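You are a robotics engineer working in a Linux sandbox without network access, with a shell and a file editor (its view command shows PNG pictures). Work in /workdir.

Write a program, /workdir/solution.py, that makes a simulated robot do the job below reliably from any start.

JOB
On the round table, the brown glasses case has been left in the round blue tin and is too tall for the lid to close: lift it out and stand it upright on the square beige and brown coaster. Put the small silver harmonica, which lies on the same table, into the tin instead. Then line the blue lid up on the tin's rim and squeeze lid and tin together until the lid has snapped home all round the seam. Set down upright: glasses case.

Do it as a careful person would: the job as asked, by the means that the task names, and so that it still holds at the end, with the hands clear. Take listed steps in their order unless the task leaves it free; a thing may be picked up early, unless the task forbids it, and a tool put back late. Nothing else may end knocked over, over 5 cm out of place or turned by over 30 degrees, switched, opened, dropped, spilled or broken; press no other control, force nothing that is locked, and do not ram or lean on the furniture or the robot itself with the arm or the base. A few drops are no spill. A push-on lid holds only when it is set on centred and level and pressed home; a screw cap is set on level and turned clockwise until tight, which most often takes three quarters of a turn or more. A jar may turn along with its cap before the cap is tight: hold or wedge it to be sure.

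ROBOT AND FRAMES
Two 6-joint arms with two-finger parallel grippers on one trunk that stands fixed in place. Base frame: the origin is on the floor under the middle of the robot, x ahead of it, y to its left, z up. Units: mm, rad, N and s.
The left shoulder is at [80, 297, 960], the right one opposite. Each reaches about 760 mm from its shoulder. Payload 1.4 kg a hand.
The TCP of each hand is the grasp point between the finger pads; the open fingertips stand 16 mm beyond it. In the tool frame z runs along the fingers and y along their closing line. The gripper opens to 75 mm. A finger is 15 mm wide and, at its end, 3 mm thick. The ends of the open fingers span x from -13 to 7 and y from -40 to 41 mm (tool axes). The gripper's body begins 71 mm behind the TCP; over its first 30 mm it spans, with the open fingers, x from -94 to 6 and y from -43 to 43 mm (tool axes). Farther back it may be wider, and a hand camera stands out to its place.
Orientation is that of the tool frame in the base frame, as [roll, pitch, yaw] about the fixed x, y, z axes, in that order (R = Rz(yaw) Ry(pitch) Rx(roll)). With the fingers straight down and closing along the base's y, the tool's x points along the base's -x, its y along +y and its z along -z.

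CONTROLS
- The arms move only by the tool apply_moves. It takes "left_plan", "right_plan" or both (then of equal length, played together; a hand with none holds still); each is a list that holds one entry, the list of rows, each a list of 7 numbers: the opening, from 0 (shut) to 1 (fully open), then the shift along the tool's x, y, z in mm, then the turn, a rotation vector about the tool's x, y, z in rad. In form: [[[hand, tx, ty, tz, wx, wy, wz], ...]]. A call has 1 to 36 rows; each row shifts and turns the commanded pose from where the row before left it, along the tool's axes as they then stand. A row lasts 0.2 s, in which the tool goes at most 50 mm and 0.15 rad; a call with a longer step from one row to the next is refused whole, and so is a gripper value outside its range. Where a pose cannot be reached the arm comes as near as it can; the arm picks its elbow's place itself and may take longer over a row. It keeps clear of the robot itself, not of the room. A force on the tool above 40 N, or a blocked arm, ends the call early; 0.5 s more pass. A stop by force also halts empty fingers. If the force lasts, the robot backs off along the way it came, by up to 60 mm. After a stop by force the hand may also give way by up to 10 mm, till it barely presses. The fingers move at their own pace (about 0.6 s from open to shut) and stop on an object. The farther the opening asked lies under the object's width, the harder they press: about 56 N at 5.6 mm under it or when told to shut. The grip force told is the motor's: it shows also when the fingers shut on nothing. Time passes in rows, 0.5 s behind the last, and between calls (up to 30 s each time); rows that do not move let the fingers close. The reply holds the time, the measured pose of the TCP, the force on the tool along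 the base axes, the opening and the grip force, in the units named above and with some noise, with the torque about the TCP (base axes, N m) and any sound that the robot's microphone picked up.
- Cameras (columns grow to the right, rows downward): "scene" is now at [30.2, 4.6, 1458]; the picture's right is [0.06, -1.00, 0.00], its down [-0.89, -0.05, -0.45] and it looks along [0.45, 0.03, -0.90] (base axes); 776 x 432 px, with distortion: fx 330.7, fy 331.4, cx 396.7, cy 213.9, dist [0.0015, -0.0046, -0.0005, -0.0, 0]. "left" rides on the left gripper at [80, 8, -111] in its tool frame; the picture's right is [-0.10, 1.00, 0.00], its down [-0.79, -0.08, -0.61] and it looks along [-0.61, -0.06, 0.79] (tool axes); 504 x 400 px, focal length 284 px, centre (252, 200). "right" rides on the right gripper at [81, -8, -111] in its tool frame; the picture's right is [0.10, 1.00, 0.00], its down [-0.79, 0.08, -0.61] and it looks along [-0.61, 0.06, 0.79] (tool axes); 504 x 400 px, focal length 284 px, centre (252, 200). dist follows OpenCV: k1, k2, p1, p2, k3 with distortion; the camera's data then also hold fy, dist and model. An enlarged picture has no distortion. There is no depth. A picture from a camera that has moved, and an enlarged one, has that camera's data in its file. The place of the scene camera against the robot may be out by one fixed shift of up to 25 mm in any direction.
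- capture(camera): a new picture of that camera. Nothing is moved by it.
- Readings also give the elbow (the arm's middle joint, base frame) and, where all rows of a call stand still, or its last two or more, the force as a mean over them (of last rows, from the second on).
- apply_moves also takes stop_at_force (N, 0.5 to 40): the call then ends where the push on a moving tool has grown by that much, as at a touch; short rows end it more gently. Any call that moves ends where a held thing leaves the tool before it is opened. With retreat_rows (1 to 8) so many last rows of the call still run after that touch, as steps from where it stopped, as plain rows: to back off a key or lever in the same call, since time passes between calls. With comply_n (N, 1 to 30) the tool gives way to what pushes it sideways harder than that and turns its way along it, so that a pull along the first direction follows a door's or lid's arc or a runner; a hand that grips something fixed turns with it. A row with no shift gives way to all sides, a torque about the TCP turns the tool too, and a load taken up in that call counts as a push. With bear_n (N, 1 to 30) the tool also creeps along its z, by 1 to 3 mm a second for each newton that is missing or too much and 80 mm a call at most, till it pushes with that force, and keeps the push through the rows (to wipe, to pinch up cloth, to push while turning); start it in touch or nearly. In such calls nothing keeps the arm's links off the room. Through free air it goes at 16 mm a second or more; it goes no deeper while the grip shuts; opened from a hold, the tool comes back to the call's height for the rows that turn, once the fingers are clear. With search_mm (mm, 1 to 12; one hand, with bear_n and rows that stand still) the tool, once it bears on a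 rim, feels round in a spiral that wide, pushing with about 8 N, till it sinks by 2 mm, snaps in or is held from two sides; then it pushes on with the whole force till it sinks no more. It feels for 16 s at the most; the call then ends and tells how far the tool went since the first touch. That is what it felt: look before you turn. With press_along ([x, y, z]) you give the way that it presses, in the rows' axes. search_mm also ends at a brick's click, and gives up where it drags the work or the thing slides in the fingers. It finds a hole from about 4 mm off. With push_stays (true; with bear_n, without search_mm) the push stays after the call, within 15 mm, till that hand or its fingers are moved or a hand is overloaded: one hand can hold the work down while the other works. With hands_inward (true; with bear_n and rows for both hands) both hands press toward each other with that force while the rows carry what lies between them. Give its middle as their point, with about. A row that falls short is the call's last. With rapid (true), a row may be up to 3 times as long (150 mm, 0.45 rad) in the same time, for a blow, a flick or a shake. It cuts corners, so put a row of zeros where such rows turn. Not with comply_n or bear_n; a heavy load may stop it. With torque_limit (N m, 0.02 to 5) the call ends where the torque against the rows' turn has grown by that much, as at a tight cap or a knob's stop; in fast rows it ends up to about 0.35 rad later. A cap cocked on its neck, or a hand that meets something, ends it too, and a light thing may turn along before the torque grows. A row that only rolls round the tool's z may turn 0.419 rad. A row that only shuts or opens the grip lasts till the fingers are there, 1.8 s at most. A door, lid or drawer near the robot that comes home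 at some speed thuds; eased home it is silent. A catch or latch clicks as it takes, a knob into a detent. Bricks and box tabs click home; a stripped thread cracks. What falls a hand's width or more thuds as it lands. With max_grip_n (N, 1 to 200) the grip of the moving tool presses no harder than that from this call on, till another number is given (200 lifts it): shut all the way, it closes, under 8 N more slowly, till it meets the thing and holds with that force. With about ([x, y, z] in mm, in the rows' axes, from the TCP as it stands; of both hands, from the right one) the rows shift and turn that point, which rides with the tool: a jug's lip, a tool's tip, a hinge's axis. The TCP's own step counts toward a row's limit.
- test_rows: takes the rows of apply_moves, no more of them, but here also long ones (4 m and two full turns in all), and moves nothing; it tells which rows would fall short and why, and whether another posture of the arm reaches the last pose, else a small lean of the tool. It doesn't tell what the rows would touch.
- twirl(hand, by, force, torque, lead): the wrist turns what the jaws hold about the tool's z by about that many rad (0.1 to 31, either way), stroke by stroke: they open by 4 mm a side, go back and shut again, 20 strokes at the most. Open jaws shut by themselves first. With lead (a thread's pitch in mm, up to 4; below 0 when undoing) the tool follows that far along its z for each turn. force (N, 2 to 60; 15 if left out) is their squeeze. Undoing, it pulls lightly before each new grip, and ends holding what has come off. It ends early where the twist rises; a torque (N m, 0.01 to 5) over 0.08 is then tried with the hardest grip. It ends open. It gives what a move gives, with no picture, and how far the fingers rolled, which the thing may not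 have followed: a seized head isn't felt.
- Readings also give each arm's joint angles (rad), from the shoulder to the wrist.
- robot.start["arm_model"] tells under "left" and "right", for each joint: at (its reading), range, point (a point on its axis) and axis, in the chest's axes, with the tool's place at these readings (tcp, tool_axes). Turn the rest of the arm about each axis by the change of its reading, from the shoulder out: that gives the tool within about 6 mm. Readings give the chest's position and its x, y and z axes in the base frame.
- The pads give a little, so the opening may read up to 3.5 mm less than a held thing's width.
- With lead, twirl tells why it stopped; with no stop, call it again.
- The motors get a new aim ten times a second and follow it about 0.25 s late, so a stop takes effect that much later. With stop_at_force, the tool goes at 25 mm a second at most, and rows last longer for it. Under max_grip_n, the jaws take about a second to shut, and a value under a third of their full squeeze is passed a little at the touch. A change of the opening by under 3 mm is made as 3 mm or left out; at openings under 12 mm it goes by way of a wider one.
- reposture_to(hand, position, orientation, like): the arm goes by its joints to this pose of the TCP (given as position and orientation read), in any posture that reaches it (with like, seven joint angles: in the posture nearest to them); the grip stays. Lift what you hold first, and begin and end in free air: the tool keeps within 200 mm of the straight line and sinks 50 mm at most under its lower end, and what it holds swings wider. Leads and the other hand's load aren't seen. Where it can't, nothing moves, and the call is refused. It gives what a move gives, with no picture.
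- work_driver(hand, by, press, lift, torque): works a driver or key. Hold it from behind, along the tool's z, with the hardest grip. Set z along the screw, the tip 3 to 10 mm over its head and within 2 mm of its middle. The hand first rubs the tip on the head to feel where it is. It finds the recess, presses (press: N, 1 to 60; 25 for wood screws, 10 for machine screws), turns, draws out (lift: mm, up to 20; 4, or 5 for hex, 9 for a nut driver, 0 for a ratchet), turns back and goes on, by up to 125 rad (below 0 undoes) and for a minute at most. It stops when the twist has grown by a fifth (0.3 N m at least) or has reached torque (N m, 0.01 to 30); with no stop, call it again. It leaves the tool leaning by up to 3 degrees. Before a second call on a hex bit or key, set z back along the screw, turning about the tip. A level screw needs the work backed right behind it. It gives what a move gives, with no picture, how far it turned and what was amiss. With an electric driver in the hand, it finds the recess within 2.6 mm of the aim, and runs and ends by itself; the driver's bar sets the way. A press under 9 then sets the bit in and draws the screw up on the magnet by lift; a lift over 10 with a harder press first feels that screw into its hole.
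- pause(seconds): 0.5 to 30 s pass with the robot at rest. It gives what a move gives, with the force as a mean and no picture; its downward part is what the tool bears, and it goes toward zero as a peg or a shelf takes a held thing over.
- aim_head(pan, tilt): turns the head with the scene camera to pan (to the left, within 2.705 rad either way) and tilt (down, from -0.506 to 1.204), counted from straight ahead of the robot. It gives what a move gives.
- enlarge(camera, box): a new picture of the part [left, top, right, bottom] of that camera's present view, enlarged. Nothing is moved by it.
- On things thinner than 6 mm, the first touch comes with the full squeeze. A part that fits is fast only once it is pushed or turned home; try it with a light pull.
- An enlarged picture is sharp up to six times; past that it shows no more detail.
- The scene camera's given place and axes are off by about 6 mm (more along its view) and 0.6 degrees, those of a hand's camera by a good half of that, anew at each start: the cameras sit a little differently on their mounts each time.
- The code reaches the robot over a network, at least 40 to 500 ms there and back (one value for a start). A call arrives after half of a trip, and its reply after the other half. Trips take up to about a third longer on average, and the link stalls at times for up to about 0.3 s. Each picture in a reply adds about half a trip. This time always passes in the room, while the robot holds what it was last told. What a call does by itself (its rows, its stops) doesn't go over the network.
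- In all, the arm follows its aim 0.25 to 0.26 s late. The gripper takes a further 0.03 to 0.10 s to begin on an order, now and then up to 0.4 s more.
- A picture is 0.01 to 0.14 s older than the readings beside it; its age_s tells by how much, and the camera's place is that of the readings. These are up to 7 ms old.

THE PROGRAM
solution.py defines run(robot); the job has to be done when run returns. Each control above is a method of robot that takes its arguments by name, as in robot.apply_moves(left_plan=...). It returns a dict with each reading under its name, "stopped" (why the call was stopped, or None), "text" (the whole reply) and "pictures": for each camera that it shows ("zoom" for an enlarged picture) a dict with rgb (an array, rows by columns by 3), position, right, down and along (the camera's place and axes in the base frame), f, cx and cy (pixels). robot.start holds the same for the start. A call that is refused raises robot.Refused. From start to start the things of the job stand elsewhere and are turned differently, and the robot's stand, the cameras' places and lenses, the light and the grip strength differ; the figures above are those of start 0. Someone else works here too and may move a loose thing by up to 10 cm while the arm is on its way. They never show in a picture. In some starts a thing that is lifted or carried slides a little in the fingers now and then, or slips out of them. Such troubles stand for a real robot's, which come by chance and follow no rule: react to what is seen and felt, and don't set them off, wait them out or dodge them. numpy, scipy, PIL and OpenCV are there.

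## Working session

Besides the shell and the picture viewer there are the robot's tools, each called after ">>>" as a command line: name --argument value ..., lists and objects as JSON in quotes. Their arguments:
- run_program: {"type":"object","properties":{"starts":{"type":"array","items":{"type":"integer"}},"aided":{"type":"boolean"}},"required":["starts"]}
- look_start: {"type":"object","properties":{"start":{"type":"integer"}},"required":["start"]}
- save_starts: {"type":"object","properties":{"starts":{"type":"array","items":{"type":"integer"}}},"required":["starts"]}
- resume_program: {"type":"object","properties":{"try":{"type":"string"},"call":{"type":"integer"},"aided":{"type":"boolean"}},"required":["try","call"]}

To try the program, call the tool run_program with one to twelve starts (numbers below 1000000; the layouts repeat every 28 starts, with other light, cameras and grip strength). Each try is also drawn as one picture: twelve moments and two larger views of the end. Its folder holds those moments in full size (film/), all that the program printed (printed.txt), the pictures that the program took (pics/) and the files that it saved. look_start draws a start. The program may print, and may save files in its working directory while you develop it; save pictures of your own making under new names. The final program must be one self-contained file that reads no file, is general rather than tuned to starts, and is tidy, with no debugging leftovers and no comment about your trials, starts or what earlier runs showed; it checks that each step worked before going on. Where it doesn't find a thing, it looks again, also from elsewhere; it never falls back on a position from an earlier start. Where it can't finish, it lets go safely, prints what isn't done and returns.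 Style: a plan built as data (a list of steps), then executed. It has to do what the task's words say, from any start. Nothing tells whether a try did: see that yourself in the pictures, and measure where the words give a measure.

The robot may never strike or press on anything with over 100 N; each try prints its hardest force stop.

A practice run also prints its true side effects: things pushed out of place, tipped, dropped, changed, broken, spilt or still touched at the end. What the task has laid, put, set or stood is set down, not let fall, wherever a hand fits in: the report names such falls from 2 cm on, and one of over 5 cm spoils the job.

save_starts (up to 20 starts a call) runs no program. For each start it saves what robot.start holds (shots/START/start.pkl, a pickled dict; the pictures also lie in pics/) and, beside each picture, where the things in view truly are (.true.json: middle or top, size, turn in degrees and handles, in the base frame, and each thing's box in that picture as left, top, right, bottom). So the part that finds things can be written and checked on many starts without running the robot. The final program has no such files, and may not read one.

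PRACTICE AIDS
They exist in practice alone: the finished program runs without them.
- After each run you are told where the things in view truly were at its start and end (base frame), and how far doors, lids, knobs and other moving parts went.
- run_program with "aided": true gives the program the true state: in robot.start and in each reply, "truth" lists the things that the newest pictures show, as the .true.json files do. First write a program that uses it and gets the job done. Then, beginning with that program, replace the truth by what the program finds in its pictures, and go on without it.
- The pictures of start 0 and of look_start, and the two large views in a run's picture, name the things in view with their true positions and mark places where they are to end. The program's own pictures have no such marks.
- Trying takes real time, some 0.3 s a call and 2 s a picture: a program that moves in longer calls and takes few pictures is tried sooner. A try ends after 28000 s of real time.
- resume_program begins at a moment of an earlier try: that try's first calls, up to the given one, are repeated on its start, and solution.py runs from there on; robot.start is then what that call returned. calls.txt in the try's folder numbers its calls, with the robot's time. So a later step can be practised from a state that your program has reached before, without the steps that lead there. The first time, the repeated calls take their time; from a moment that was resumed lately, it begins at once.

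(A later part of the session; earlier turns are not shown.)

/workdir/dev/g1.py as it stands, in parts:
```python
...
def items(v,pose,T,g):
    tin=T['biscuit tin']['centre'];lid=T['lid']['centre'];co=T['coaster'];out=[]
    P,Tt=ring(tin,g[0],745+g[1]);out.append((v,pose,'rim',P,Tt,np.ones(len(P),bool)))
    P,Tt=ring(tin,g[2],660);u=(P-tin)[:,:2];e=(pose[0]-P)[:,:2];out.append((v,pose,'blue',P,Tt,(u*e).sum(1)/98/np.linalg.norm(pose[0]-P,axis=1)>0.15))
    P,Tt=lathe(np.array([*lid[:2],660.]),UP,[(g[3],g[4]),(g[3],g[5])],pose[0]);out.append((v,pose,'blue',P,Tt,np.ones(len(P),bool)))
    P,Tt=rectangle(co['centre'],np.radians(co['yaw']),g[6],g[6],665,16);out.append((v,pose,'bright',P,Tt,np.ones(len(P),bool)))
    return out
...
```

```bash
cd /workdir/dev; ls -la; cat p1_vision.py
```

```text
total 740
drwxr-xr-x 2 agent agent   4096 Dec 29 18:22 .
drwxr-xr-x 7 agent agent   4096 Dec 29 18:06 ..
-rw-r--r-- 1 agent agent   1259 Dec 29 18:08 e1.py
-rw-r--r-- 1 agent agent   1641 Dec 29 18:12 e2.py
-rw-r--r-- 1 agent agent    543 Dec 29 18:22 fake.py
-rw-r--r-- 1 agent agent   1480 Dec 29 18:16 g1.py
-rw-r--r-- 1 agent agent   2900 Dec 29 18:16 g2.py
-rw-r--r-- 1 agent agent    733 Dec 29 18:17 g3.py
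-rw-r--r-- 1 agent agent   1005 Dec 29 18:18 g4.py
-rw-r--r-- 1 agent agent   1916 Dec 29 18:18 g5.py
-rw-r--r-- 1 agent agent   3114 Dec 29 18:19 g6.py
-rw-r--r-- 1 agent agent   1970 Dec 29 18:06 kin0.py
-rw-r--r-- 1 agent agent   1209 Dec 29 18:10 ov.py
-rw-r--r-- 1 agent agent  15847 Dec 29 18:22 p1_vision.py
-rw-r--r-- 1 agent agent   9133 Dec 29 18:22 p2_scene.py
-rw-r--r-- 1 agent agent 636944 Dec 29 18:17 poses.pkl
-rw-r--r-- 1 agent agent    979 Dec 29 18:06 r1.py
-rw-r--r-- 1 agent agent   2226 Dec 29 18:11 r2.py
-rw-r--r-- 1 agent agent    300 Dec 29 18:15 s2.py
-rw-r--r-- 1 agent agent    736 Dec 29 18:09 show.py
-rw-r--r-- 1 agent agent    753 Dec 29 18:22 t1.py
-rw-r--r-- 1 agent agent   5098 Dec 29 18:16 vis.py
-rw-r--r-- 1 agent agent   2509 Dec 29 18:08 xlib.py
"""Swap the glasses case in the tin for the harmonica, then close the tin.

The things are found by fitting their outlines to edges in the pictures. The head camera
maps the table; each hand measures its own true pose against that map before it acts.
Units are mm, rad and N. A frame is a 4 x 4 matrix; a thing's origin is the middle of its foot.
"""
from collections import namedtuple

import cv2
import numpy as np
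from numpy.linalg import inv, norm
from scipy.spatial.transform import Rotation

DEG = np.pi / 180
UP = np.array([0.0, 0.0, 1.0])

TABLE_RADIUS = 260.0
TIN_RADIUS, TIN_HEIGHT, TIN_FLOOR = 97.3, 85.0, 4.0
LID_RADIUS, LID_DOME, LID_HEIGHT, KNOB_WIDTH = 100.7, 20.0, 34.0, 20.0
LID_PROFILE = np.array([(LID_RADIUS, 1.4), (LID_RADIUS, 12.7), (29.0, LID_DOME)])
COASTER_FACE, COASTER_HEIGHT = 90.4, 5.0
CASE_SIZE = np.array([76.0, 44.0, 90.0])
HARMONICA_SIZE = np.array([102.0, 28.0, 21.0])
FULL_GAP = 75.0


class Trouble(Exception):
    """A step did not work out as expected."""


# ---------------------------------------------------------------------------- geometry

def frame(position=(0, 0, 0), axes=None):
    result = np.eye(4)
    result[:3, 3] = position
    if axes is not None:
        result[:3, :3] = axes
    return result


def turn(vector):
    return Rotation.from_rotvec(vector).as_matrix()


def standing(position, yaw=0.0):
    return frame(position, turn(UP * yaw))


def yaw_of(pose):
    return np.arctan2(pose[1, 0], pose[0, 0])


def lean_of(pose):
    return np.arccos(np.clip(pose[2, 2], -1, 1))


def apply(pose, points):
    return np.asarray(points, float) @ pose[:3, :3].T + pose[:3, 3]


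def shifted(pose, shift):
    return frame(shift) @ pose


def nudged(pose, change):
    """The pose shifted by change[:3] and turned by change[3:] about its own origin."""
    change = np.asarray(change, float)
    result = np.tile(pose, change.shape[:-1] + (1, 1))
    result[..., :3, 3] += change[..., :3]
    result[..., :3, :3] = turn(change[..., 3:]) @ pose[:3, :3]
    return result


def change_between(start, end):
    """The change for which nudged(start, change) is end."""
    spin = Rotation.from_matrix(end[:3, :3] @ start[:3, :3].T).as_rotvec()
    return np.r_[end[:3, 3] - start[:3, 3], spin]


def spread(shift, spin):
    """The covariance of a change; both are one standard deviation or three."""
    return np.diag(np.r_[np.broadcast_to(shift, 3), np.broadcast_to(spin, 3)].astype(float) ** 2 + 1e-12)


def unit(vectors):
    return vectors / (norm(vectors, axis=-1, keepdims=True) + 1e-12)


def compass(count):
    angles = np.linspace(0, 2 * np.pi, count, endpoint=False)
    return np.c_[np.cos(angles), np.sin(angles), np.zeros(count)]


# ---------------------------------------------------------------------------- outlines
# An outline is what an eye at a given place (in the thing's frame) sees of a thing: edges,
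# each with its kind of contrast, its points, their tangents and the model's slack in mm.

Edge = namedtuple("Edge", "kind points tangents slack")


def polyline(corners, counts):
    points, tangents = [], []
    for start, end, count in zip(corners, corners[1:], counts):
        points.append(start + np.linspace(0.14, 0.86, count)[:, None] * (end - start))
        tangents.append(np.tile(unit(end - start), (count, 1)))
    return np.vstack(points), np.vstack(tangents)


def rectangle(length, width, height, counts):
    signs = np.array([(1, -1, 1), (1, 1, 1), (-1, 1, 1), (-1, -1, 1), (1, -1, 1)])
    return polyline(signs * [length / 2, width / 2, height], counts * 2)


def lathe(profile, eye, count=72):
    out = compass(count)
    points = profile[None, :, :1] * out[:, None] + profile[None, :, 1:] * UP
    rays = points - eye
    widest = np.argmax(np.einsum("ijk,ik->ij", rays, out) / np.abs(rays[..., 2]), axis=1)
    return points[np.arange(count), widest], np.cross(UP, out)


def silhouette(cloud, eye, count=48):
    ahead = unit(cloud.mean(0) - eye)
    across = unit(np.cross(ahead, [0.3, 1.0, 0.1]))
    rays = cloud - eye
    flat = 1000 * np.c_[rays @ across, rays @ np.cross(ahead, across)] / (rays @ ahead)[:, None]
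    hull = cv2.convexHull(flat.astype(np.float32), returnPoints=False, clockwise=True)[:, 0]
    hull = np.r_[hull, hull[0]]
    way = np.r_[0, np.cumsum(norm(np.diff(flat[hull], axis=0), axis=1))]
    marks = np.linspace(0, way[-1], count, endpoint=False)

    def at(place):
        return np.array([np.interp(place, way[:-1], axis, period=way[-1]) for axis in cloud[hull[:-1]].T]).T

    return at(marks), unit(at(marks + way[-1] / 100) - at(marks - way[-1] / 100))


def rounded_box(size, radius):
    index = np.arange(600) + 0.5
    height = 1 - index / 300
    ring = np.sqrt(1 - height ** 2)
    ball = np.c_[ring * np.cos(2.39996 * index), ring * np.sin(2.39996 * index), height]
    return np.sign(ball) * (np.array(size) / 2 - radius) + radius * ball + UP * size[2] / 2


CASE_SKIN = rounded_box((81.0, 47.0, 93.0), 21.0)


def tin_outline(eye):
    out = compass(72)
    along = np.cross(UP, out)
    near = np.sum(out * unit(eye - TIN_RADIUS * out), axis=1) > 0.15
    return [Edge("rim", TIN_RADIUS * out + UP * TIN_HEIGHT, along, 0.3),
            Edge("blue", TIN_RADIUS * out[near], along[near], 0.4)]


def lid_outline(eye):
    return [Edge("blue", *lathe(LID_PROFILE, eye), 0.4)]


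def table_outline(eye):
    profile = np.array([(TABLE_RADIUS - 2, 0.0), (TABLE_RADIUS + 2, -8.0), (TABLE_RADIUS - 2, -16.0)])
    return [Edge("any", *lathe(profile, eye, 96), 2.0)]


def coaster_outline(eye):
    return [Edge("bright", *rectangle(COASTER_FACE, COASTER_FACE, COASTER_HEIGHT, [10, 10]), 0.4)]


def harmonica_outline(eye):
    return [Edge("bright", *rectangle(98.0, 25.0, 18.5, [6, 12]), 1.5)]


def case_outline(eye):
    return [Edge("brown", *silhouette(CASE_SKIN, eye), 1.5)]


def fingers_outline(eye):
    """The tips of the fully open fingers, in the tool frame."""
    corners = np.array([(-29.8, 37.5, -15), (-5.7, 37.5, 15.7), (6.3, 37.5, 16), (6.3, 40.3, 16), (6.3, 44.7, -8)])
    return [Edge("any", *polyline(corners * [1, side, 1], [12, 6, 4, 10]), 0.2) for side in (1, -1)]


OUTLINES = {"table": table_outline, "tin": tin_outline, "lid": lid_outline, "coaster": coaster_outline,
            "harmonica": harmonica_outline, "case": case_outline, "fingers": fingers_outline}


# ---------------------------------------------------------------------------- pictures

# For each kind of edge: the channel that falls across it, outward, and by how much at least.
CONTRASTS = {"blue": ("blue", 0.12), "bright": ("red", 0.18), "brown": ("brown", 0.06)}
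DIRECTIONS = 16


class View:
    """A picture without distortion, with the camera's frame as the robot reads it."""

    def __init__(self, picture):
        axes = np.array([picture["right"], picture["down"], picture["along"]], float).T
        self.camera = frame(picture["position"], Rotation.from_matrix(axes).as_matrix())
        self.focal = picture["f"]
        self.centre = np.array([picture["cx"], picture["cy"]]) - 0.5
        self.rgb = np.asarray(picture["rgb"])
        self.size = np.array(self.rgb.shape[1::-1])
        smooth = cv2.GaussianBlur(self.rgb.astype(np.float32), (0, 0), 0.7) + 12
        red, green, blue = np.log(smooth).transpose(2, 0, 1)
        self.channels = {"light": np.log(smooth.mean(2)), "red": np.ascontiguousarray(red),
                         "blue": blue - red, "brown": red - green}
        self.maps = {}

    def pixels(self, points):
        """Where points given in the camera's frame show."""
        return self.centre + self.focal * points[..., :2] / np.maximum(points[..., 2:], 1)

    def inside(self, pixels):
        return np.all((pixels > 4) & (pixels < self.size - 5), axis=-1)

    def trace(self, seen, edge):
        """Pixels and outward normals of an edge; seen is the thing's frame (or many) in the camera's."""
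        axes = np.swapaxes(seen[..., :3, :3], -1, -2)
        points = edge.points @ axes + seen[..., None, :3, 3]
        pixels = self.pixels(points)
        along = unit(self.pixels(points + 0.1 * edge.tangents @ axes) - pixels)
        return pixels, along[..., ::-1] * [-1, 1]

    def sample(self, channel, pixels):
        pixels = pixels.astype(np.float32)
        return cv2.remap(self.channels[channel], pixels[..., 0], pixels[..., 1], cv2.INTER_LINEAR,
                         borderMode=cv2.BORDER_REPLICATE)

    def nearest_edges(self, kind, pixels, normals, reach):
        """How far along each normal the likeliest edge lies, and how clear it is (0 to 1)."""
        steps = np.arange(-reach - 3, reach + 3.01, 0.5)
        line = pixels[:, None] + steps[None, :, None] * normals[:, None]
        side = 1.5 * normals[:, None, ::-1] * [1, -1]

        def profile(channel):
            return sum(self.sample(channel, line + k * side) for k in (-1, 0, 1)) / 3

        def fall(channel, least):
            values = profile(channel)
            return (values[:, 4:-8] - values[:, 8:-4]) / least

        strength = fall(*CONTRASTS[kind]) if kind in CONTRASTS else np.hypot(fall("light", 0.15), fall("blue", 0.12))
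        if kind == "rim":
            light = profile("light")
            ridge = light[:, 6:-6] - np.maximum(light[:, 2:-10], light[:, 10:-2])
            strength = 0.3 * strength + np.maximum(ridge / 0.1, 0)
        steps, rows = steps[6:-6], np.arange(len(pixels))
        best = np.argmax(np.minimum(strength, 2 + 0.3 * strength) * np.exp(-0.5 * (steps / reach) ** 2), axis=1)
        for _ in range(3):
            middle = np.clip(best, 1, len(steps) - 2)
            before, peak, after = (strength[rows, middle + k] for k in (-1, 0, 1))
            best = middle - 1 + np.argmax([before, peak, after], axis=0)
        fine = np.clip(0.5 * (after - before) / np.maximum(2 * peak - before - after, 1e-6), -1, 1)
        return steps[middle] + 0.5 * fine, np.clip(peak - 0.4, 0, 1)

    def edge_map(self, kind):
        """For each direction, at half size: how clear an edge of this kind lies close by (0 to 1)."""
        if kind not in self.maps:
            def falls(channel, least):
                slope = [cv2.Sobel(self.channels[channel], cv2.CV_32F, *order) / 4 for order in ((1, 0), (0, 1))]
                floor = 0.6 * np.hypot(*slope)
                return np.array([cv2.threshold(-float(x) * slope[0] - float(y) * slope[1] - floor, 0, 0, cv2.THRESH_TOZERO)[1]
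                                 for x, y, _ in compass(DIRECTIONS)]) / (0.4 * least)

            if kind in CONTRASTS:
                layers = falls(*CONTRASTS[kind])
            else:
                layers = np.maximum(falls("light", 0.15), falls("blue", 0.12))
                layers = np.maximum(layers, np.roll(layers, DIRECTIONS // 2, axis=0))
            self.maps[kind] = np.array([
                cv2.GaussianBlur(cv2.dilate(np.clip(cv2.blur(layer, (2, 2)) - 0.4, 0, 1), np.ones((5, 5)))[::2, ::2], (0, 0), 1)
                for layer in layers])
        return self.maps[kind]

    def support(self, seen, edge):
        """For many frames of a thing in the camera's: how well the picture bears out each point of an edge."""
        pixels, normals = self.trace(seen, edge)
        direction = np.round(np.arctan2(normals[..., 1], normals[..., 0]) * DIRECTIONS / (2 * np.pi)).astype(int)
        cells = np.round(np.clip(pixels, 0, self.size - 2) / 2).astype(int)
        values = self.edge_map(edge.kind)[direction % DIRECTIONS, cells[..., 1], cells[..., 0]]
        return np.where(self.inside(pixels), values, 0.25)


# ---------------------------------------------------------------------------- fitting
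# A model maps unknowns (one vector, or many as rows) to a list of sightings.

Sighting = namedtuple("Sighting", "name view camera pose")
Fit = namedtuple("Fit", "values covariance matched visible")


def visible_edges(sighting, hidden):
    seen = inv(sighting.camera) @ sighting.pose
    edges = []
    for edge in OUTLINES[sighting.name](inv(seen)[:3, 3]):
        if len(edge.points):
            keep = sighting.view.inside(sighting.view.trace(seen, edge)[0])
            if hidden:
                keep &= ~hidden(sighting, apply(sighting.pose, edge.points))
            if keep.any():
                edges.append(edge._replace(points=edge.points[keep], tangents=edge.tangents[keep]))
    return edges


def refine(model, mean, covariance, values, reaches, hidden=None):
    """Robust least squares on the distances of outline points from the picture's edges."""
    stiffness = inv(covariance)
    steps = 1e-3 * np.sqrt(np.diag(covariance))
    for reach in reaches:
        parts, names = [], []
        varied = model(values + np.diag(steps))
        for sighting, other in zip(model(values), varied):
            view, seen = sighting.view, inv(sighting.camera) @ sighting.pose
            for edge in visible_edges(sighting, hidden):
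                pixels, normals = view.trace(seen, edge)
                slack = np.hypot(0.8, edge.slack * view.focal / apply(seen, edge.points)[:, 2])
                offsets, clarity = view.nearest_edges(edge.kind, pixels, normals, int(max(reach, 2 * slack.mean())))
                moved = view.trace(inv(other.camera) @ other.pose, edge)[0] - pixels
                parts.append(np.c_[offsets, clarity, slack, np.sum(moved * normals, axis=-1).T / steps])
                names += [sighting.name] * len(pixels)
        if not parts:
            return Fit(mean, covariance, {}, {})
        data = np.vstack(parts)
        (offsets, clarity, slack), slopes = data[:, :3].T, data[:, 3:]
        change = np.zeros(len(values))
        for width in np.geomspace(reach / 2, reach / 6, 5):
            scale = np.maximum(width, slack)
            weights = clarity / (scale + (offsets - slopes @ change) ** 2 / scale) ** 2
            normal = slopes.T @ (slopes * weights[:, None]) + stiffness
            change = np.linalg.solve(normal, slopes.T @ (weights * offsets) + stiffness @ (mean - values))
        values = values + change
    good = (np.abs(offsets - slopes @ change) < 1.6 * slack) & (clarity > 0.3)
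    names = np.array(names)
    return Fit(values, inv(normal), {name: int(good[names == name].sum()) for name in set(names)},
               {name: int(np.sum(names == name)) for name in set(names)})


def support(model, values, centre, hidden=None):
    """How many outline points the pictures bear out for each row of values, and of how many."""
    total, count = np.zeros(len(values)), 0
    for sighting, many in zip(model(centre), model(values)):
        seen = inv(many.camera) @ many.pose
        for edge in visible_edges(sighting, hidden):
            total += sighting.view.support(seen, edge).sum(-1)
            count += len(edge.points)
    return total, count


def search(model, mean, covariance, hidden=None, draws=2500):
    """Draw guesses from the prior, breed the best of them and refine a few distinct ones."""
    random = np.random.default_rng(0)
    root = np.linalg.cholesky(covariance)
    guesses = random.normal(size=(draws, len(mean))) * 1.2
    for width in (0.45, 0.2, 0.0):
        scores = support(model, mean + guesses @ root.T, mean, hidden)[0] - 0.3 * np.sum(guesses ** 2, axis=1)
        best = guesses[np.argsort(-scores)[:40]]
        guesses = np.vstack([best, np.repeat(best, 25, axis=0) + width * random.normal(size=(1000, len(mean)))])
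    starts = [np.zeros(len(mean)), best[0], best[np.argmax(norm(best - best[0], axis=1))]]
    fits = [refine(model, mean, covariance, mean + root @ start, (8, 5, 4, 3, 3), hidden) for start in starts]
    return max(fits, key=lambda fit: sum(fit.matched.values()) - 0.3 * norm(inv(root) @ (fit.values - mean)) ** 2)


def share(fit, name):
    """The part of a thing's visible outline that a fit matched."""
    return fit.matched.get(name, 0) / max(fit.visible.get(name, 0), 1)
```

```bash
cd /workdir/dev; cat p2_scene.py; cat xlib.py; cat r2.py
```

```text
# ---------------------------------------------------------------------------- the table

# Half the width that a close look takes in, the turn after which a thing looks the same,
# and the part of its outline that has to be matched.
Look = namedtuple("Look", "reach symmetry proof")
LOOKS = {"table": Look(300, 0, 0.4), "lid": Look(120, 0, 0.6), "tin": Look(130, 0, 0.6),
         "coaster": Look(90, np.pi / 2, 0.55), "case": Look(100, np.pi, 0.5), "harmonica": Look(90, np.pi, 0.55)}
FLAT = np.array([1.0, 1.0, 0.0])


def behind_cylinder(eye, points, foot, radius, height, hollow=False):
    """Which points an upright cylinder (or only its wall) hides from the eye."""
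    rays = eye - points
    start = points[:, :2] - foot[:2]
    a, b = np.sum(rays[:, :2] ** 2, axis=1) + 1e-9, np.sum(start * rays[:, :2], axis=1)
    root = b ** 2 - a * (np.sum(start ** 2, axis=1) - radius ** 2)
    enter, leave = ((-b + sign * np.sqrt(np.maximum(root, 0))) / a for sign in (-1, 1))
    first = np.where(enter > 0, enter, leave if hollow else 0)
    return (root > 0) & (leave > 0) & (first < 1) & (points[:, 2] + first * rays[:, 2] < foot[2] + height)


class Table:
    """Where the things are, as seen by the head camera."""

    def __init__(self, robot):
        self.robot = robot
        self.lens = robot.start["pictures"]["scene"]
        self.camera = None
        self.poses = {}

    @property
    def level(self):
        return self.poses["table"][2, 3]

    def place(self, name):
        return self.poses[name][:3, 3].copy()

    def hidden(self, sighting, points):
        """Which points of a sighted thing lie behind one of the others."""
        eye = sighting.camera[:3, 3]
        result = np.zeros(len(points), bool)
        for name, radius, height in (("tin", TIN_RADIUS + 1, TIN_HEIGHT + 1), ("case", 34, 88), ("lid", LID_RADIUS, 13)):
            if name in self.poses and name != sighting.name:
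                result |= behind_cylinder(eye, points, self.place(name), radius, height, hollow=name == "tin")
        return result

    def picture(self, middle, reach):
        """An enlarged picture from the head camera of what lies within reach of middle."""
        x, y, depth = apply(inv(self.camera), middle)
        centre = np.array([self.lens["cx"], self.lens["cy"]]) + self.lens["f"] * np.array([x, y]) / depth
        half = self.lens["f"] * reach / depth
        size = self.lens["rgb"].shape[1::-1]
        box = np.r_[np.clip(centre - half, 0, size), np.clip(centre + half, 0, size)]
        return View(self.robot.enlarge(camera="scene", box=[int(v) for v in box])["pictures"]["zoom"])

    def candidates(self, name, view, camera, middle, reach, count=4, hidden=None):
        """The likeliest places of a thing standing on the level of middle, within reach of it."""
        step = 5.0 * norm(middle - camera[:3, 3]) / view.focal
        line = np.arange(-reach, reach + 1, max(step, 4.0))
        shifts = np.array([(x, y) for x in line for y in line if np.hypot(x, y) <= reach])
        symmetry = LOOKS[name].symmetry
        best, yaws = np.zeros(len(shifts)), np.zeros(len(shifts))
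        for yaw in np.arange(0, symmetry or 0.1, 7.5 * DEG):
            pose = standing(middle, yaw)
            seen = np.tile(inv(camera) @ pose, (len(shifts), 1, 1))
            seen[:, :3, 3] += shifts @ camera[:2, :3]
            edges = [edge._replace(points=edge.points[::2], tangents=edge.tangents[::2])
                     for edge in OUTLINES[name](apply(inv(pose), camera[:3, 3])) if len(edge.points)]
            scores = np.hstack([view.support(seen, edge) for edge in edges]).mean(1)
            yaws[scores > best] = yaw
            best = np.maximum(best, scores)
        result = []
        for _ in range(count):
            k = np.argmax(best)
            result.append(standing(middle + np.r_[shifts[k], 0], yaws[k]))
            best[norm(shifts - shifts[k], axis=1) < 25] = -1
        return result

    def settle(self, name, view, camera, guess, doubt=None, reaches=(8, 5, 4, 3, 3), hidden=None):
        """Fit a thing's pose, starting from a guess; by default it stays upright on its level."""
        if doubt is None:
            doubt = spread(8 * FLAT, UP * (8 * DEG if LOOKS[name].symmetry else 0))
        fit = refine(lambda x: [Sighting(name, view, camera, nudged(guess, x))],
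                     np.zeros(6), doubt, np.zeros(6), reaches, hidden or self.hidden)
        return nudged(guess, fit.values), fit

    def best_of(self, name, view, camera, guesses, doubt=None, hidden=None):
        """The best matched of several guesses, with the part of its outline that was matched."""
        fits = [self.settle(name, view, camera, guess, doubt, hidden=hidden) for guess in guesses]
        pose, fit = max(fits, key=lambda pair: pair[1].matched.get(name, 0))
        return pose, share(fit, name) * (fit.matched.get(name, 0) >= 14)

    def find_table(self, pan, tilt):
        """Find the table by the lid and the tin, and set the head camera's frame square with it."""
        self.robot.aim_head(pan=pan, tilt=tilt)
        width, height = self.lens["rgb"].shape[1::-1]
        box = [int(v) for v in (0.2 * width, 0.15 * height, 0.8 * width, 0.85 * height)]
        view = View(self.robot.enlarge(camera="scene", box=box)["pictures"]["zoom"])
        self.camera, self.poses = view.camera, {}
        eye, ahead = self.camera[:3, 3], self.camera[:3, 2]
        middles = [eye + ahead * (level - eye[2]) / ahead[2] for level in (580, 660, 740)]
        guesses = [guess for middle in middles for guess in self.candidates("lid", view, self.camera, middle, 400, 2)]
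        lid, proof = self.best_of("lid", view, self.camera, guesses, spread(30, 0))
        if proof < LOOKS["lid"].proof:
            return False
        self.poses["lid"] = lid
        for name in ("tin", "table"):
            guesses = self.candidates(name, view, self.camera, lid[:3, 3], 420 if name == "tin" else 260)
            self.poses[name], proof = self.best_of(name, view, self.camera, guesses)
            if proof < LOOKS[name].proof:
                return False
        self.square_up()
        return True

    def square_up(self):
        """Correct the camera's frame so that the tin and the lid stand on one level plane."""
        views = {name: self.picture(self.place(name) + 30 * UP, LOOKS[name].reach) for name in ("tin", "lid")}
        poses, pivot = dict(self.poses), frame(self.place("table"))

        def model(x):
            camera = nudged(pivot, x[..., :6]) @ inv(pivot) @ self.camera
            return [Sighting(name, views[name], camera, nudged(poses[name], x[..., 6 * k:6 * k + 6]))
                    for k, name in enumerate(views, 1)]

        doubt = np.r_[np.diag(spread(8 * UP, 0.6 * DEG * FLAT)), np.tile(np.diag(spread(5 * FLAT, 0)), 2)]
        values = refine(model, np.zeros(18), np.diag(doubt), np.zeros(18), (8, 5, 4, 3, 3), self.hidden).values
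        for sighting in model(values):
            self.poses[sighting.name] = sighting.pose
        self.camera = sighting.camera

    def supports(self, name):
        """Where a thing may stand: the middle of each surface and how far that reaches."""
        result = [(self.place("table"), TABLE_RADIUS - 25)]
        if name == "case":
            result += [(self.place("tin") + TIN_FLOOR * UP, 70), (self.place("coaster") + COASTER_HEIGHT * UP, 50)]
        if name == "harmonica" and "lid" in self.poses:
            result += [(self.place("lid") + (LID_DOME - 2) * UP, 85)]
        return result

    def level_at(self, name, position):
        """The height of the surface on which a thing at this position stands."""
        levels = [middle[2] for middle, reach in self.supports(name)[1:] if norm((position - middle)[:2]) < reach + 15]
        return max(levels, default=self.level)

    def find(self, name, view=None, camera=None, hidden=None):
        """Look for a thing all over the table (with the head camera, unless a view is given)."""
        from_head = view is None
        if from_head:
            view, camera = self.picture(self.place("table"), LOOKS["table"].reach), self.camera
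        guesses = [guess for middle, reach in self.supports(name)
                   for guess in self.candidates(name, view, camera, middle, reach)
                   if abs(self.level_at(name, guess[:3, 3]) - middle[2]) < 1]
        if not guesses:
            return False
        pose, proof = self.best_of(name, view, camera, guesses, hidden=hidden)
        if proof < LOOKS[name].proof:
            return False
        if from_head:
            return self.confirm(name, pose)
        self.poses[name] = pose
        return True

    def confirm(self, name, guess):
        """Take a close look at a thing where it should be, and note its pose if it is there."""
        view = self.picture(guess[:3, 3] + 30 * UP, LOOKS[name].reach)
        pose, fit = self.settle(name, view, self.camera, guess, reaches=(14, 10, 6, 4, 3, 3))
        found = share(fit, name) >= LOOKS[name].proof and fit.matched[name] >= 14
        if found:
            self.poses[name] = pose
        return found
import numpy as np, pickle
from scipy.spatial.transform import Rotation as Rot
np.set_printoptions(precision=2,suppress=True,linewidth=160)
D=np.diag([-1.,1,-1])
def orient(yaw,tilt=0,roll=0):
    yaw,tilt,roll=np.radians([yaw,tilt,roll])
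    return Rot.from_euler('z',yaw).as_matrix()@Rot.from_euler('x',roll).as_matrix()@Rot.from_euler('y',-tilt).as_matrix()@D
def rows(p0,R0,p1,R1,g,step=40,turn=0.12):
    w=Rot.from_matrix(R0.T@R1).as_rotvec()
    n=int(max(1,np.ceil(np.linalg.norm(p1-p0)/step),np.ceil(np.linalg.norm(w)/turn)))
    out=[];R=R0
    for i in range(n):
        out.append([g,*(R.T@(p1-p0)/n),*(w/n)]); R=R@Rot.from_rotvec(w/n).as_matrix()
    return [[float(x) for x in o] for o in out]
class X:
    def __init__(s,robot):
        s.robot=robot;s.r=robot.start;s.log=[];s.g={'left':1,'right':1};s.T={}
        s.note(robot.start)
    def note(s,r):
        for t in r.get('truth',[]) or []:
            if isinstance(t,dict) and 'centre' in t and 'key' not in t['name']: s.T[t['name']]=t
    def pose(s,h): return np.array(s.r[h+'_position']), Rot.from_euler('xyz',s.r[h+'_orientation']).as_matrix()
    def go(s,h,p,R=None,g=None,step=40,n=1,say=True,**kw):
        if g is not None: s.g[h]=g
        for i in range(n):
            p0,R0=s.pose(h)
            if R is None: R=R0
            s.r=s.robot.apply_moves(**{h+'_plan':[rows(p0,R0,np.array(p,float),R,s.g[h],step)]},**kw)
            s.note(s.r)
            p1,R1=s.pose(h)
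            if say: print(h,'t',s.r['time_s'],'to',np.array(p),'err',p1-p,np.degrees(Rot.from_matrix(R1@R.T).as_rotvec()),'F',s.r[h+'_contact_force'],'gap',s.r[h+'_finger_gap'],s.r[h+'_grasp_force'],s.r['stopped'] or '',s.sound())
    def sound(s):
        return [l for l in s.r['text'].split('\n') if not l.startswith(('time_s','left','right','chest','head'))] or ''
    def pic(s,cam,box=None,tag=''):
        r=s.robot.capture(camera=cam) if box is None else s.robot.enlarge(camera=cam,box=[int(b) for b in box])
        s.note(r)
        p=r['pictures'][cam if box is None else 'zoom']
        s.log.append(dict(tag=tag,cam=cam,box=box,pic=p,r={k:v for k,v in s.r.items() if k not in('pictures','text')},T=dict(s.T)))
        return p
    def zoom(s,cam,base,P,half,tag=''):
        v=np.array(P)-base['position'];z=v@base['along'];u=base['cx']+base['f']*(v@base['right'])/z;w=base['cy']+base['f']*(v@base['down'])/z
        h=half*base['f']/z
        return s.pic(cam,[u-h,w-h,u+h,w+h],tag)
    def save(s): pickle.dump(s.log,open('log.pkl','wb'))
from kin0 import *
import sys
# analytic IK
def ik(h,p,R):
    b=np.array([60,300 if h=='left' else -300,0.])
    z=R[:,2];c=p-44.4*R[:,0]-166*z   # on roll axis where the yaw axis crosses
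    v=c-b;az=np.arctan2(v[1],v[0]);er=np.array([np.cos(az),np.sin(az),0]);et=np.array([-er[1],er[0],0])
    side=np.arcsin(z@et);pitch=np.arctan2(-z[2],z@er)
    u=np.cos(pitch)*er-np.sin(pitch)*np.array([0,0,1.]);n=np.cross(u,et)
    w=c-74*u-b;r=w@er-20;hh=w[2]-960
    d=np.hypot(r,hh)
    x0=np.cross(np.cross(z,-n)*0+np.cross(n,z),z)*1
    roll=np.arctan2(R[:,0]@np.cross(n,z),-R[:,0]@n)
    return d,side,roll,pitch
hand=[(89,9,-123,24)]+[(x,y,z,6) for x,y,z in [(0,s*33,-20) for s in(1,-1)]+[(x,s*58,-65) for x in(0,-30,-60) for s in (1,-1)]+[(x,s*37,-77) for x in(0,-88) for s in (1,-1)]]
hand=np.array(hand,float)
def clear(p,R,T,case_on):
    P=p+hand[:,:3]@R.T;r=hand[:,3]
    c=P[:,2]-660-r
    for ctr,rad,top in ((T['biscuit tin']['centre'],98,745),(T['lid']['centre'],101,680),(T['lid']['centre'],12,694))+(((T['coaster']['centre'],42,756),) if case_on else ()):
        a=np.hypot(*(P[:,:2]-ctr[:2]).T)-rad;b=P[:,2]-top
        c=np.minimum(c,np.where((a>0)&(b>0),np.hypot(a,b),np.maximum(a,b))-r)
    return c.min()
a=Arm(start(0),'left')
for q in ([0.3,1.2,0.6,0.3,1.3,0.8],[0.3,1.4,0.24,-0.3,1.9,-1.2]):
    p,R,P,A=a.fk(np.array(q));print(ik('left',p,R),np.linalg.norm(P[3]-P[1]))
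for s in range(28):
    T=truth(s);h=T['harmonica'];t=T['biscuit tin']['centre'];T['lid']={'centre':[t[0]-40,t[1]-210]}
    line=f"{s} {h['centre'][:2]} {h['yaw']}"
    for arm in ('left','right'):
        best=None
        for flip in (0,180):
          y=np.radians(h['yaw']+flip)
          for off in (-30,-20,-10,0,10,20,30):
           for tilt in range(-50,50,5):
            for roll in range(-20,21,5):
              cost=abs(tilt)+2*abs(roll)+0.5*abs(off)
              if best and cost>=best[0]: continue
              R=orient(y,np.radians(tilt),np.radians(roll));p=np.array(h['centre'])+[off*np.cos(y),off*np.sin(y),8]
              d,side,rl,pitch=ik(arm,p,R)
              if d<505 and abs(rl)<1.95 and clear(p,R,T,True)>10: best=(cost,tilt,roll,off,round(np.degrees(rl)))
        line+=f'   {arm} {best}'
    print(line)
```

View /workdir/start0/pics/000_scene.png

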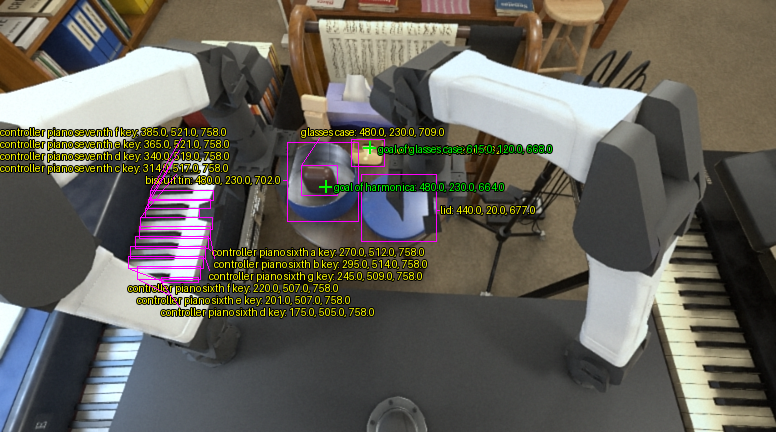

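```bash
cd /workdir/dev; cat kin0.py show.py fake.py t1.py e2.py; python3 -c "
import pickle
L=pickle.load(open('/workdir/runs/005_start0/log.pkl','rb'))
for k,v in L[0]['T'].items(): print(k,v)
print(L[0]['r'].keys())
"; nproc; ls ../runs
```

```text
import numpy as np,pickle,json
from scipy.spatial.transform import Rotation as Rot
class Arm:
    def __init__(s,start,h):
        m=start['arm_model'][h]; k=[i for i,r in enumerate(m['range']) if r[1]>r[0]]
        s.k=k; c=np.array(start['chest position']); A=np.array(start['chest axes']).T
        s.at=np.array(m['at'])[k]; s.lim=np.array(m['range'])[k]
        s.pt=np.array(m['point'])[k]@A.T+c; s.ax=np.array(m['axis'])[k]@A.T; s.ax/=np.linalg.norm(s.ax,axis=1)[:,None]
        s.p0=A@np.array(m['tcp'])+c; s.R0=Rot.from_matrix(A@np.array(m['tool_axes']).T).as_matrix()
    def fk(s,q):
        R=np.eye(3);t=np.zeros(3);P=[];A=[]
        for i in range(6):
            P.append(R@s.pt[i]+t);A.append(R@s.ax[i])
            a=s.ax[i];d=q[i]-s.at[i]
            K=np.array([[0,-a[2],a[1]],[a[2],0,-a[0]],[-a[1],a[0],0]]);Q=np.eye(3)+np.sin(d)*K+(1-np.cos(d))*K@K
            t=t+R@(s.pt[i]-Q@s.pt[i]);R=R@Q
        return R@s.p0+t,R@s.R0,np.array(P),np.array(A)
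    def ik(s,p,R,q,m=0.05):
        q=q.copy()
        for it in range(60):
            p1,R1,P,A=s.fk(q)
            e=np.r_[p-p1,200*Rot.from_matrix(R@R1.T).as_rotvec()]
            if np.abs(e).max()<0.05: break
            J=np.vstack([np.cross(A,p1-P).T,200*A.T])
            d=np.linalg.solve(J.T@J+25*np.eye(6),J.T@e); d*=min(1,0.4/np.abs(d).max())
            q=np.clip(q+d,s.lim[:,0]+m,s.lim[:,1]-m)
        return q,np.abs(e).max()
def truth(s):
    T={}
    for c in ('scene','left','right'):
        for t in json.load(open(f'/workdir/shots/{s}/pics/000_{c}.true.json'))['things']:
            if 'centre' in t: T[t['name']]=t
    return T
def start(s): return pickle.load(open(f'/workdir/shots/{s}/start.pkl','rb'))
D=np.diag([-1.,1,-1])
def orient(yaw,tilt,roll=0):
    # yaw: direction the fingers lean to; tilt about closing axis; roll about the lean direction
    return Rot.from_euler('z',yaw).as_matrix()@Rot.from_euler('x',roll).as_matrix()@Rot.from_euler('y',-tilt).as_matrix()@D
import pickle,sys,cv2,numpy as np
def tile(ims,cols,name,scale=1):
    h=max(i.shape[0] for i in ims);w=max(i.shape[1] for i in ims)
    M=np.zeros((h*((len(ims)+cols-1)//cols),w*cols,3),np.uint8)
    for k,i in enumerate(ims): M[k//cols*h:k//cols*h+i.shape[0],k%cols*w:k%cols*w+i.shape[1]]=i
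    if scale!=1: M=cv2.resize(M,None,fx=scale,fy=scale,interpolation=cv2.INTER_AREA)
    cv2.imwrite('/workdir/pics/'+name+'.png',M[:,:,::-1])
if __name__=='__main__':
    L=pickle.load(open(f'/workdir/runs/{sys.argv[1]}/log.pkl','rb'))
    if len(sys.argv)==2:
        for i,l in enumerate(L): print(i,l['tag'],l['cam'],l['pic']['rgb'].shape,l['pic']['f'])
    else: tile([L[int(i)]['pic']['rgb'] for i in sys.argv[3:]],int(sys.argv[2]),'v')
import pickle,numpy as np,cv2
class Fake:
    """replays logged scene zooms: returns the logged picture that best covers the asked box"""
    def __init__(s,run):
        s.L=pickle.load(open(f'/workdir/runs/{run}/log.pkl','rb'));s.start=pickle.load(open(f'/workdir/shots/{run.split("start")[1]}/start.pkl','rb'))
    def aim_head(s,**k): pass
    def enlarge(s,camera,box):
        b=np.array(box,float);Z=[l for l in s.L[:6] if l['box']]
        l=min(Z,key=lambda l:np.abs(np.array(l['box'])-b).sum());return {'pictures':{'zoom':l['pic']}}
exec(open('p1_vision.py').read()+open('p2_scene.py').read())
import glob,time
from fake import Fake
np.set_printoptions(precision=1,suppress=True,linewidth=170)
for f in sorted(glob.glob('../runs/005_*/log.pkl')):
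    r=Fake(f[8:-8]);t=Table(r);t0=time.time();ok=[t.find_table(0,0)];t1=time.time()
    for n in ('coaster','case','harmonica'): ok.append(t.find(n))
    T=r.L[5]['T'];o=t.place('tin')-[*T['biscuit tin']['centre'][:2],660]
    print(f[8:-8],ok,round(t1-t0,1),round(time.time()-t1,1),o,[(n[:3],(t.place(n)-o-T[m]['centre'])[:2],round((np.degrees(yaw_of(t.poses[n]))-T[m]['yaw']+45)%90-45,1)) for n,m in(('lid','lid'),('coaster','coaster'),('case','glasses case'),('harmonica','harmonica')) if n in t.poses],t.place('table')-t.place('tin'))
def run(robot):
    x=X(robot);Q=dict(say=False)
    x.go('right',[250,-280,980],D,**Q)
    x.go('left',[250,420,1020],D,**Q)
    x.r=robot.aim_head(pan=0.25,tilt=1.05)
    sc=x.pic('scene',tag='scene')
    T={k:np.array(v['centre']) for k,v in x.T.items()}
    x.zoom('scene',sc,[500,110,670],290,'table')
    x.zoom('scene',sc,T['lid'],115,'lid')
    x.zoom('scene',sc,T['biscuit tin'],125,'tin')
    x.zoom('scene',sc,T['harmonica'],100,'harm')
    x.zoom('scene',sc,T['coaster'],100,'coaster')
    tin=T['biscuit tin'];lid=T['lid'];co=T['coaster'];ha=T['harmonica'];mid=(tin+lid)/2
    def hop(h,L):
        for k,(p,R) in enumerate(L):
            x.go(h,p,R,**Q)
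            x.pic(h,tag=h+str(k))
            if k==1: x.pic(h,box=[150,125,360,290],tag=h+'tips')
    hop('left',(([mid[0]+20,mid[1],960],orient(0,-10)),([lid[0],lid[1],850],orient(-20)),([lid[0],lid[1],750],orient(-40)),([lid[0],lid[1],860],orient(30)),([tin[0],tin[1],860],orient(80)),([tin[0],tin[1],810],orient(90,25)),
        ([co[0]-20,co[1],860],orient(-15,25)),([tin[0],tin[1],860],orient(-20)),([tin[0],tin[1],830],orient(-90,10))))
    x.go('left',[300,350,960],D,**Q)
    x.go('left',[250,420,1020],D,**Q)
    u=ha[:2]-[60,-300];d=np.linalg.norm(u);u/=d;az=np.degrees(np.arctan2(u[1],u[0]));far=np.array([60,-300])+u*min(d-50,600)
    hop('right',(([lid[0],lid[1]-30,930],orient(40,0)),([lid[0],lid[1],830],orient(45,15)),([*far,820],orient(az,30)),([*far,750],orient(az,30)),([lid[0],lid[1]-40,800],orient(60,35)),([lid[0],lid[1]-20,850],orient(100,0))))
    x.go('right',[300,-100,950],orient(40),**Q)
    x.r=robot.aim_head(pan=0.0,tilt=-0.5)
    x.save()
glasses case {'name': 'glasses case', 'centre': [480.0, 230.0, 709.0], 'size': [76.0, 44.0, 90.0], 'yaw': 90.0, 'tilt': 0, 'foot_top_z': [664.0, 754.0]}
coaster {'name': 'coaster', 'centre': [615.0, 120.0, 662.0], 'size': [94.0, 94.0, 5.0], 'yaw': 90.0, 'tilt': 0, 'foot_top_z': [660.0, 665.0]}
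harmonica {'name': 'harmonica', 'centre': [627.0, -46.0, 670.0], 'size': [102.0, 28.0, 21.0], 'yaw': -169.0, 'tilt': 0, 'foot_top_z': [660.0, 681.0]}
biscuit tin {'name': 'biscuit tin', 'centre': [480.0, 230.0, 702.0], 'size': [196.0, 196.0, 85.0], 'yaw': 90.0, 'tilt': 0, 'foot_top_z': [660.0, 745.0]}
lid {'name': 'lid', 'centre': [440.0, 20.0, 677.0], 'size': [202.0, 202.0, 34.0], 'yaw': 90.0, 'tilt': 0, 'foot_top_z': [660.0, 694.0], 'handles': [[440.0, 20.0, 689.0]]}
dict_keys(['stopped', 'time_s', 'left_position', 'left_orientation', 'left_contact_force', 'left_moment', 'left_finger_gap', 'left_grasp_force', 'left_joint angles', 'left_elbow', 'right_position', 'right_orientation', 'right_contact_force', 'right_moment', 'right_finger_gap', 'right_grasp_force', 'right_joint angles', 'right_elbow', 'chest position', 'chest axes', 'head pan, tilt', 'truth'])
2
003_start3
004_start3
005_start0
005_start1
005_start12
005_start19
005_start2
005_start21
005_start5
005_start6
005_start8
005_start9
```

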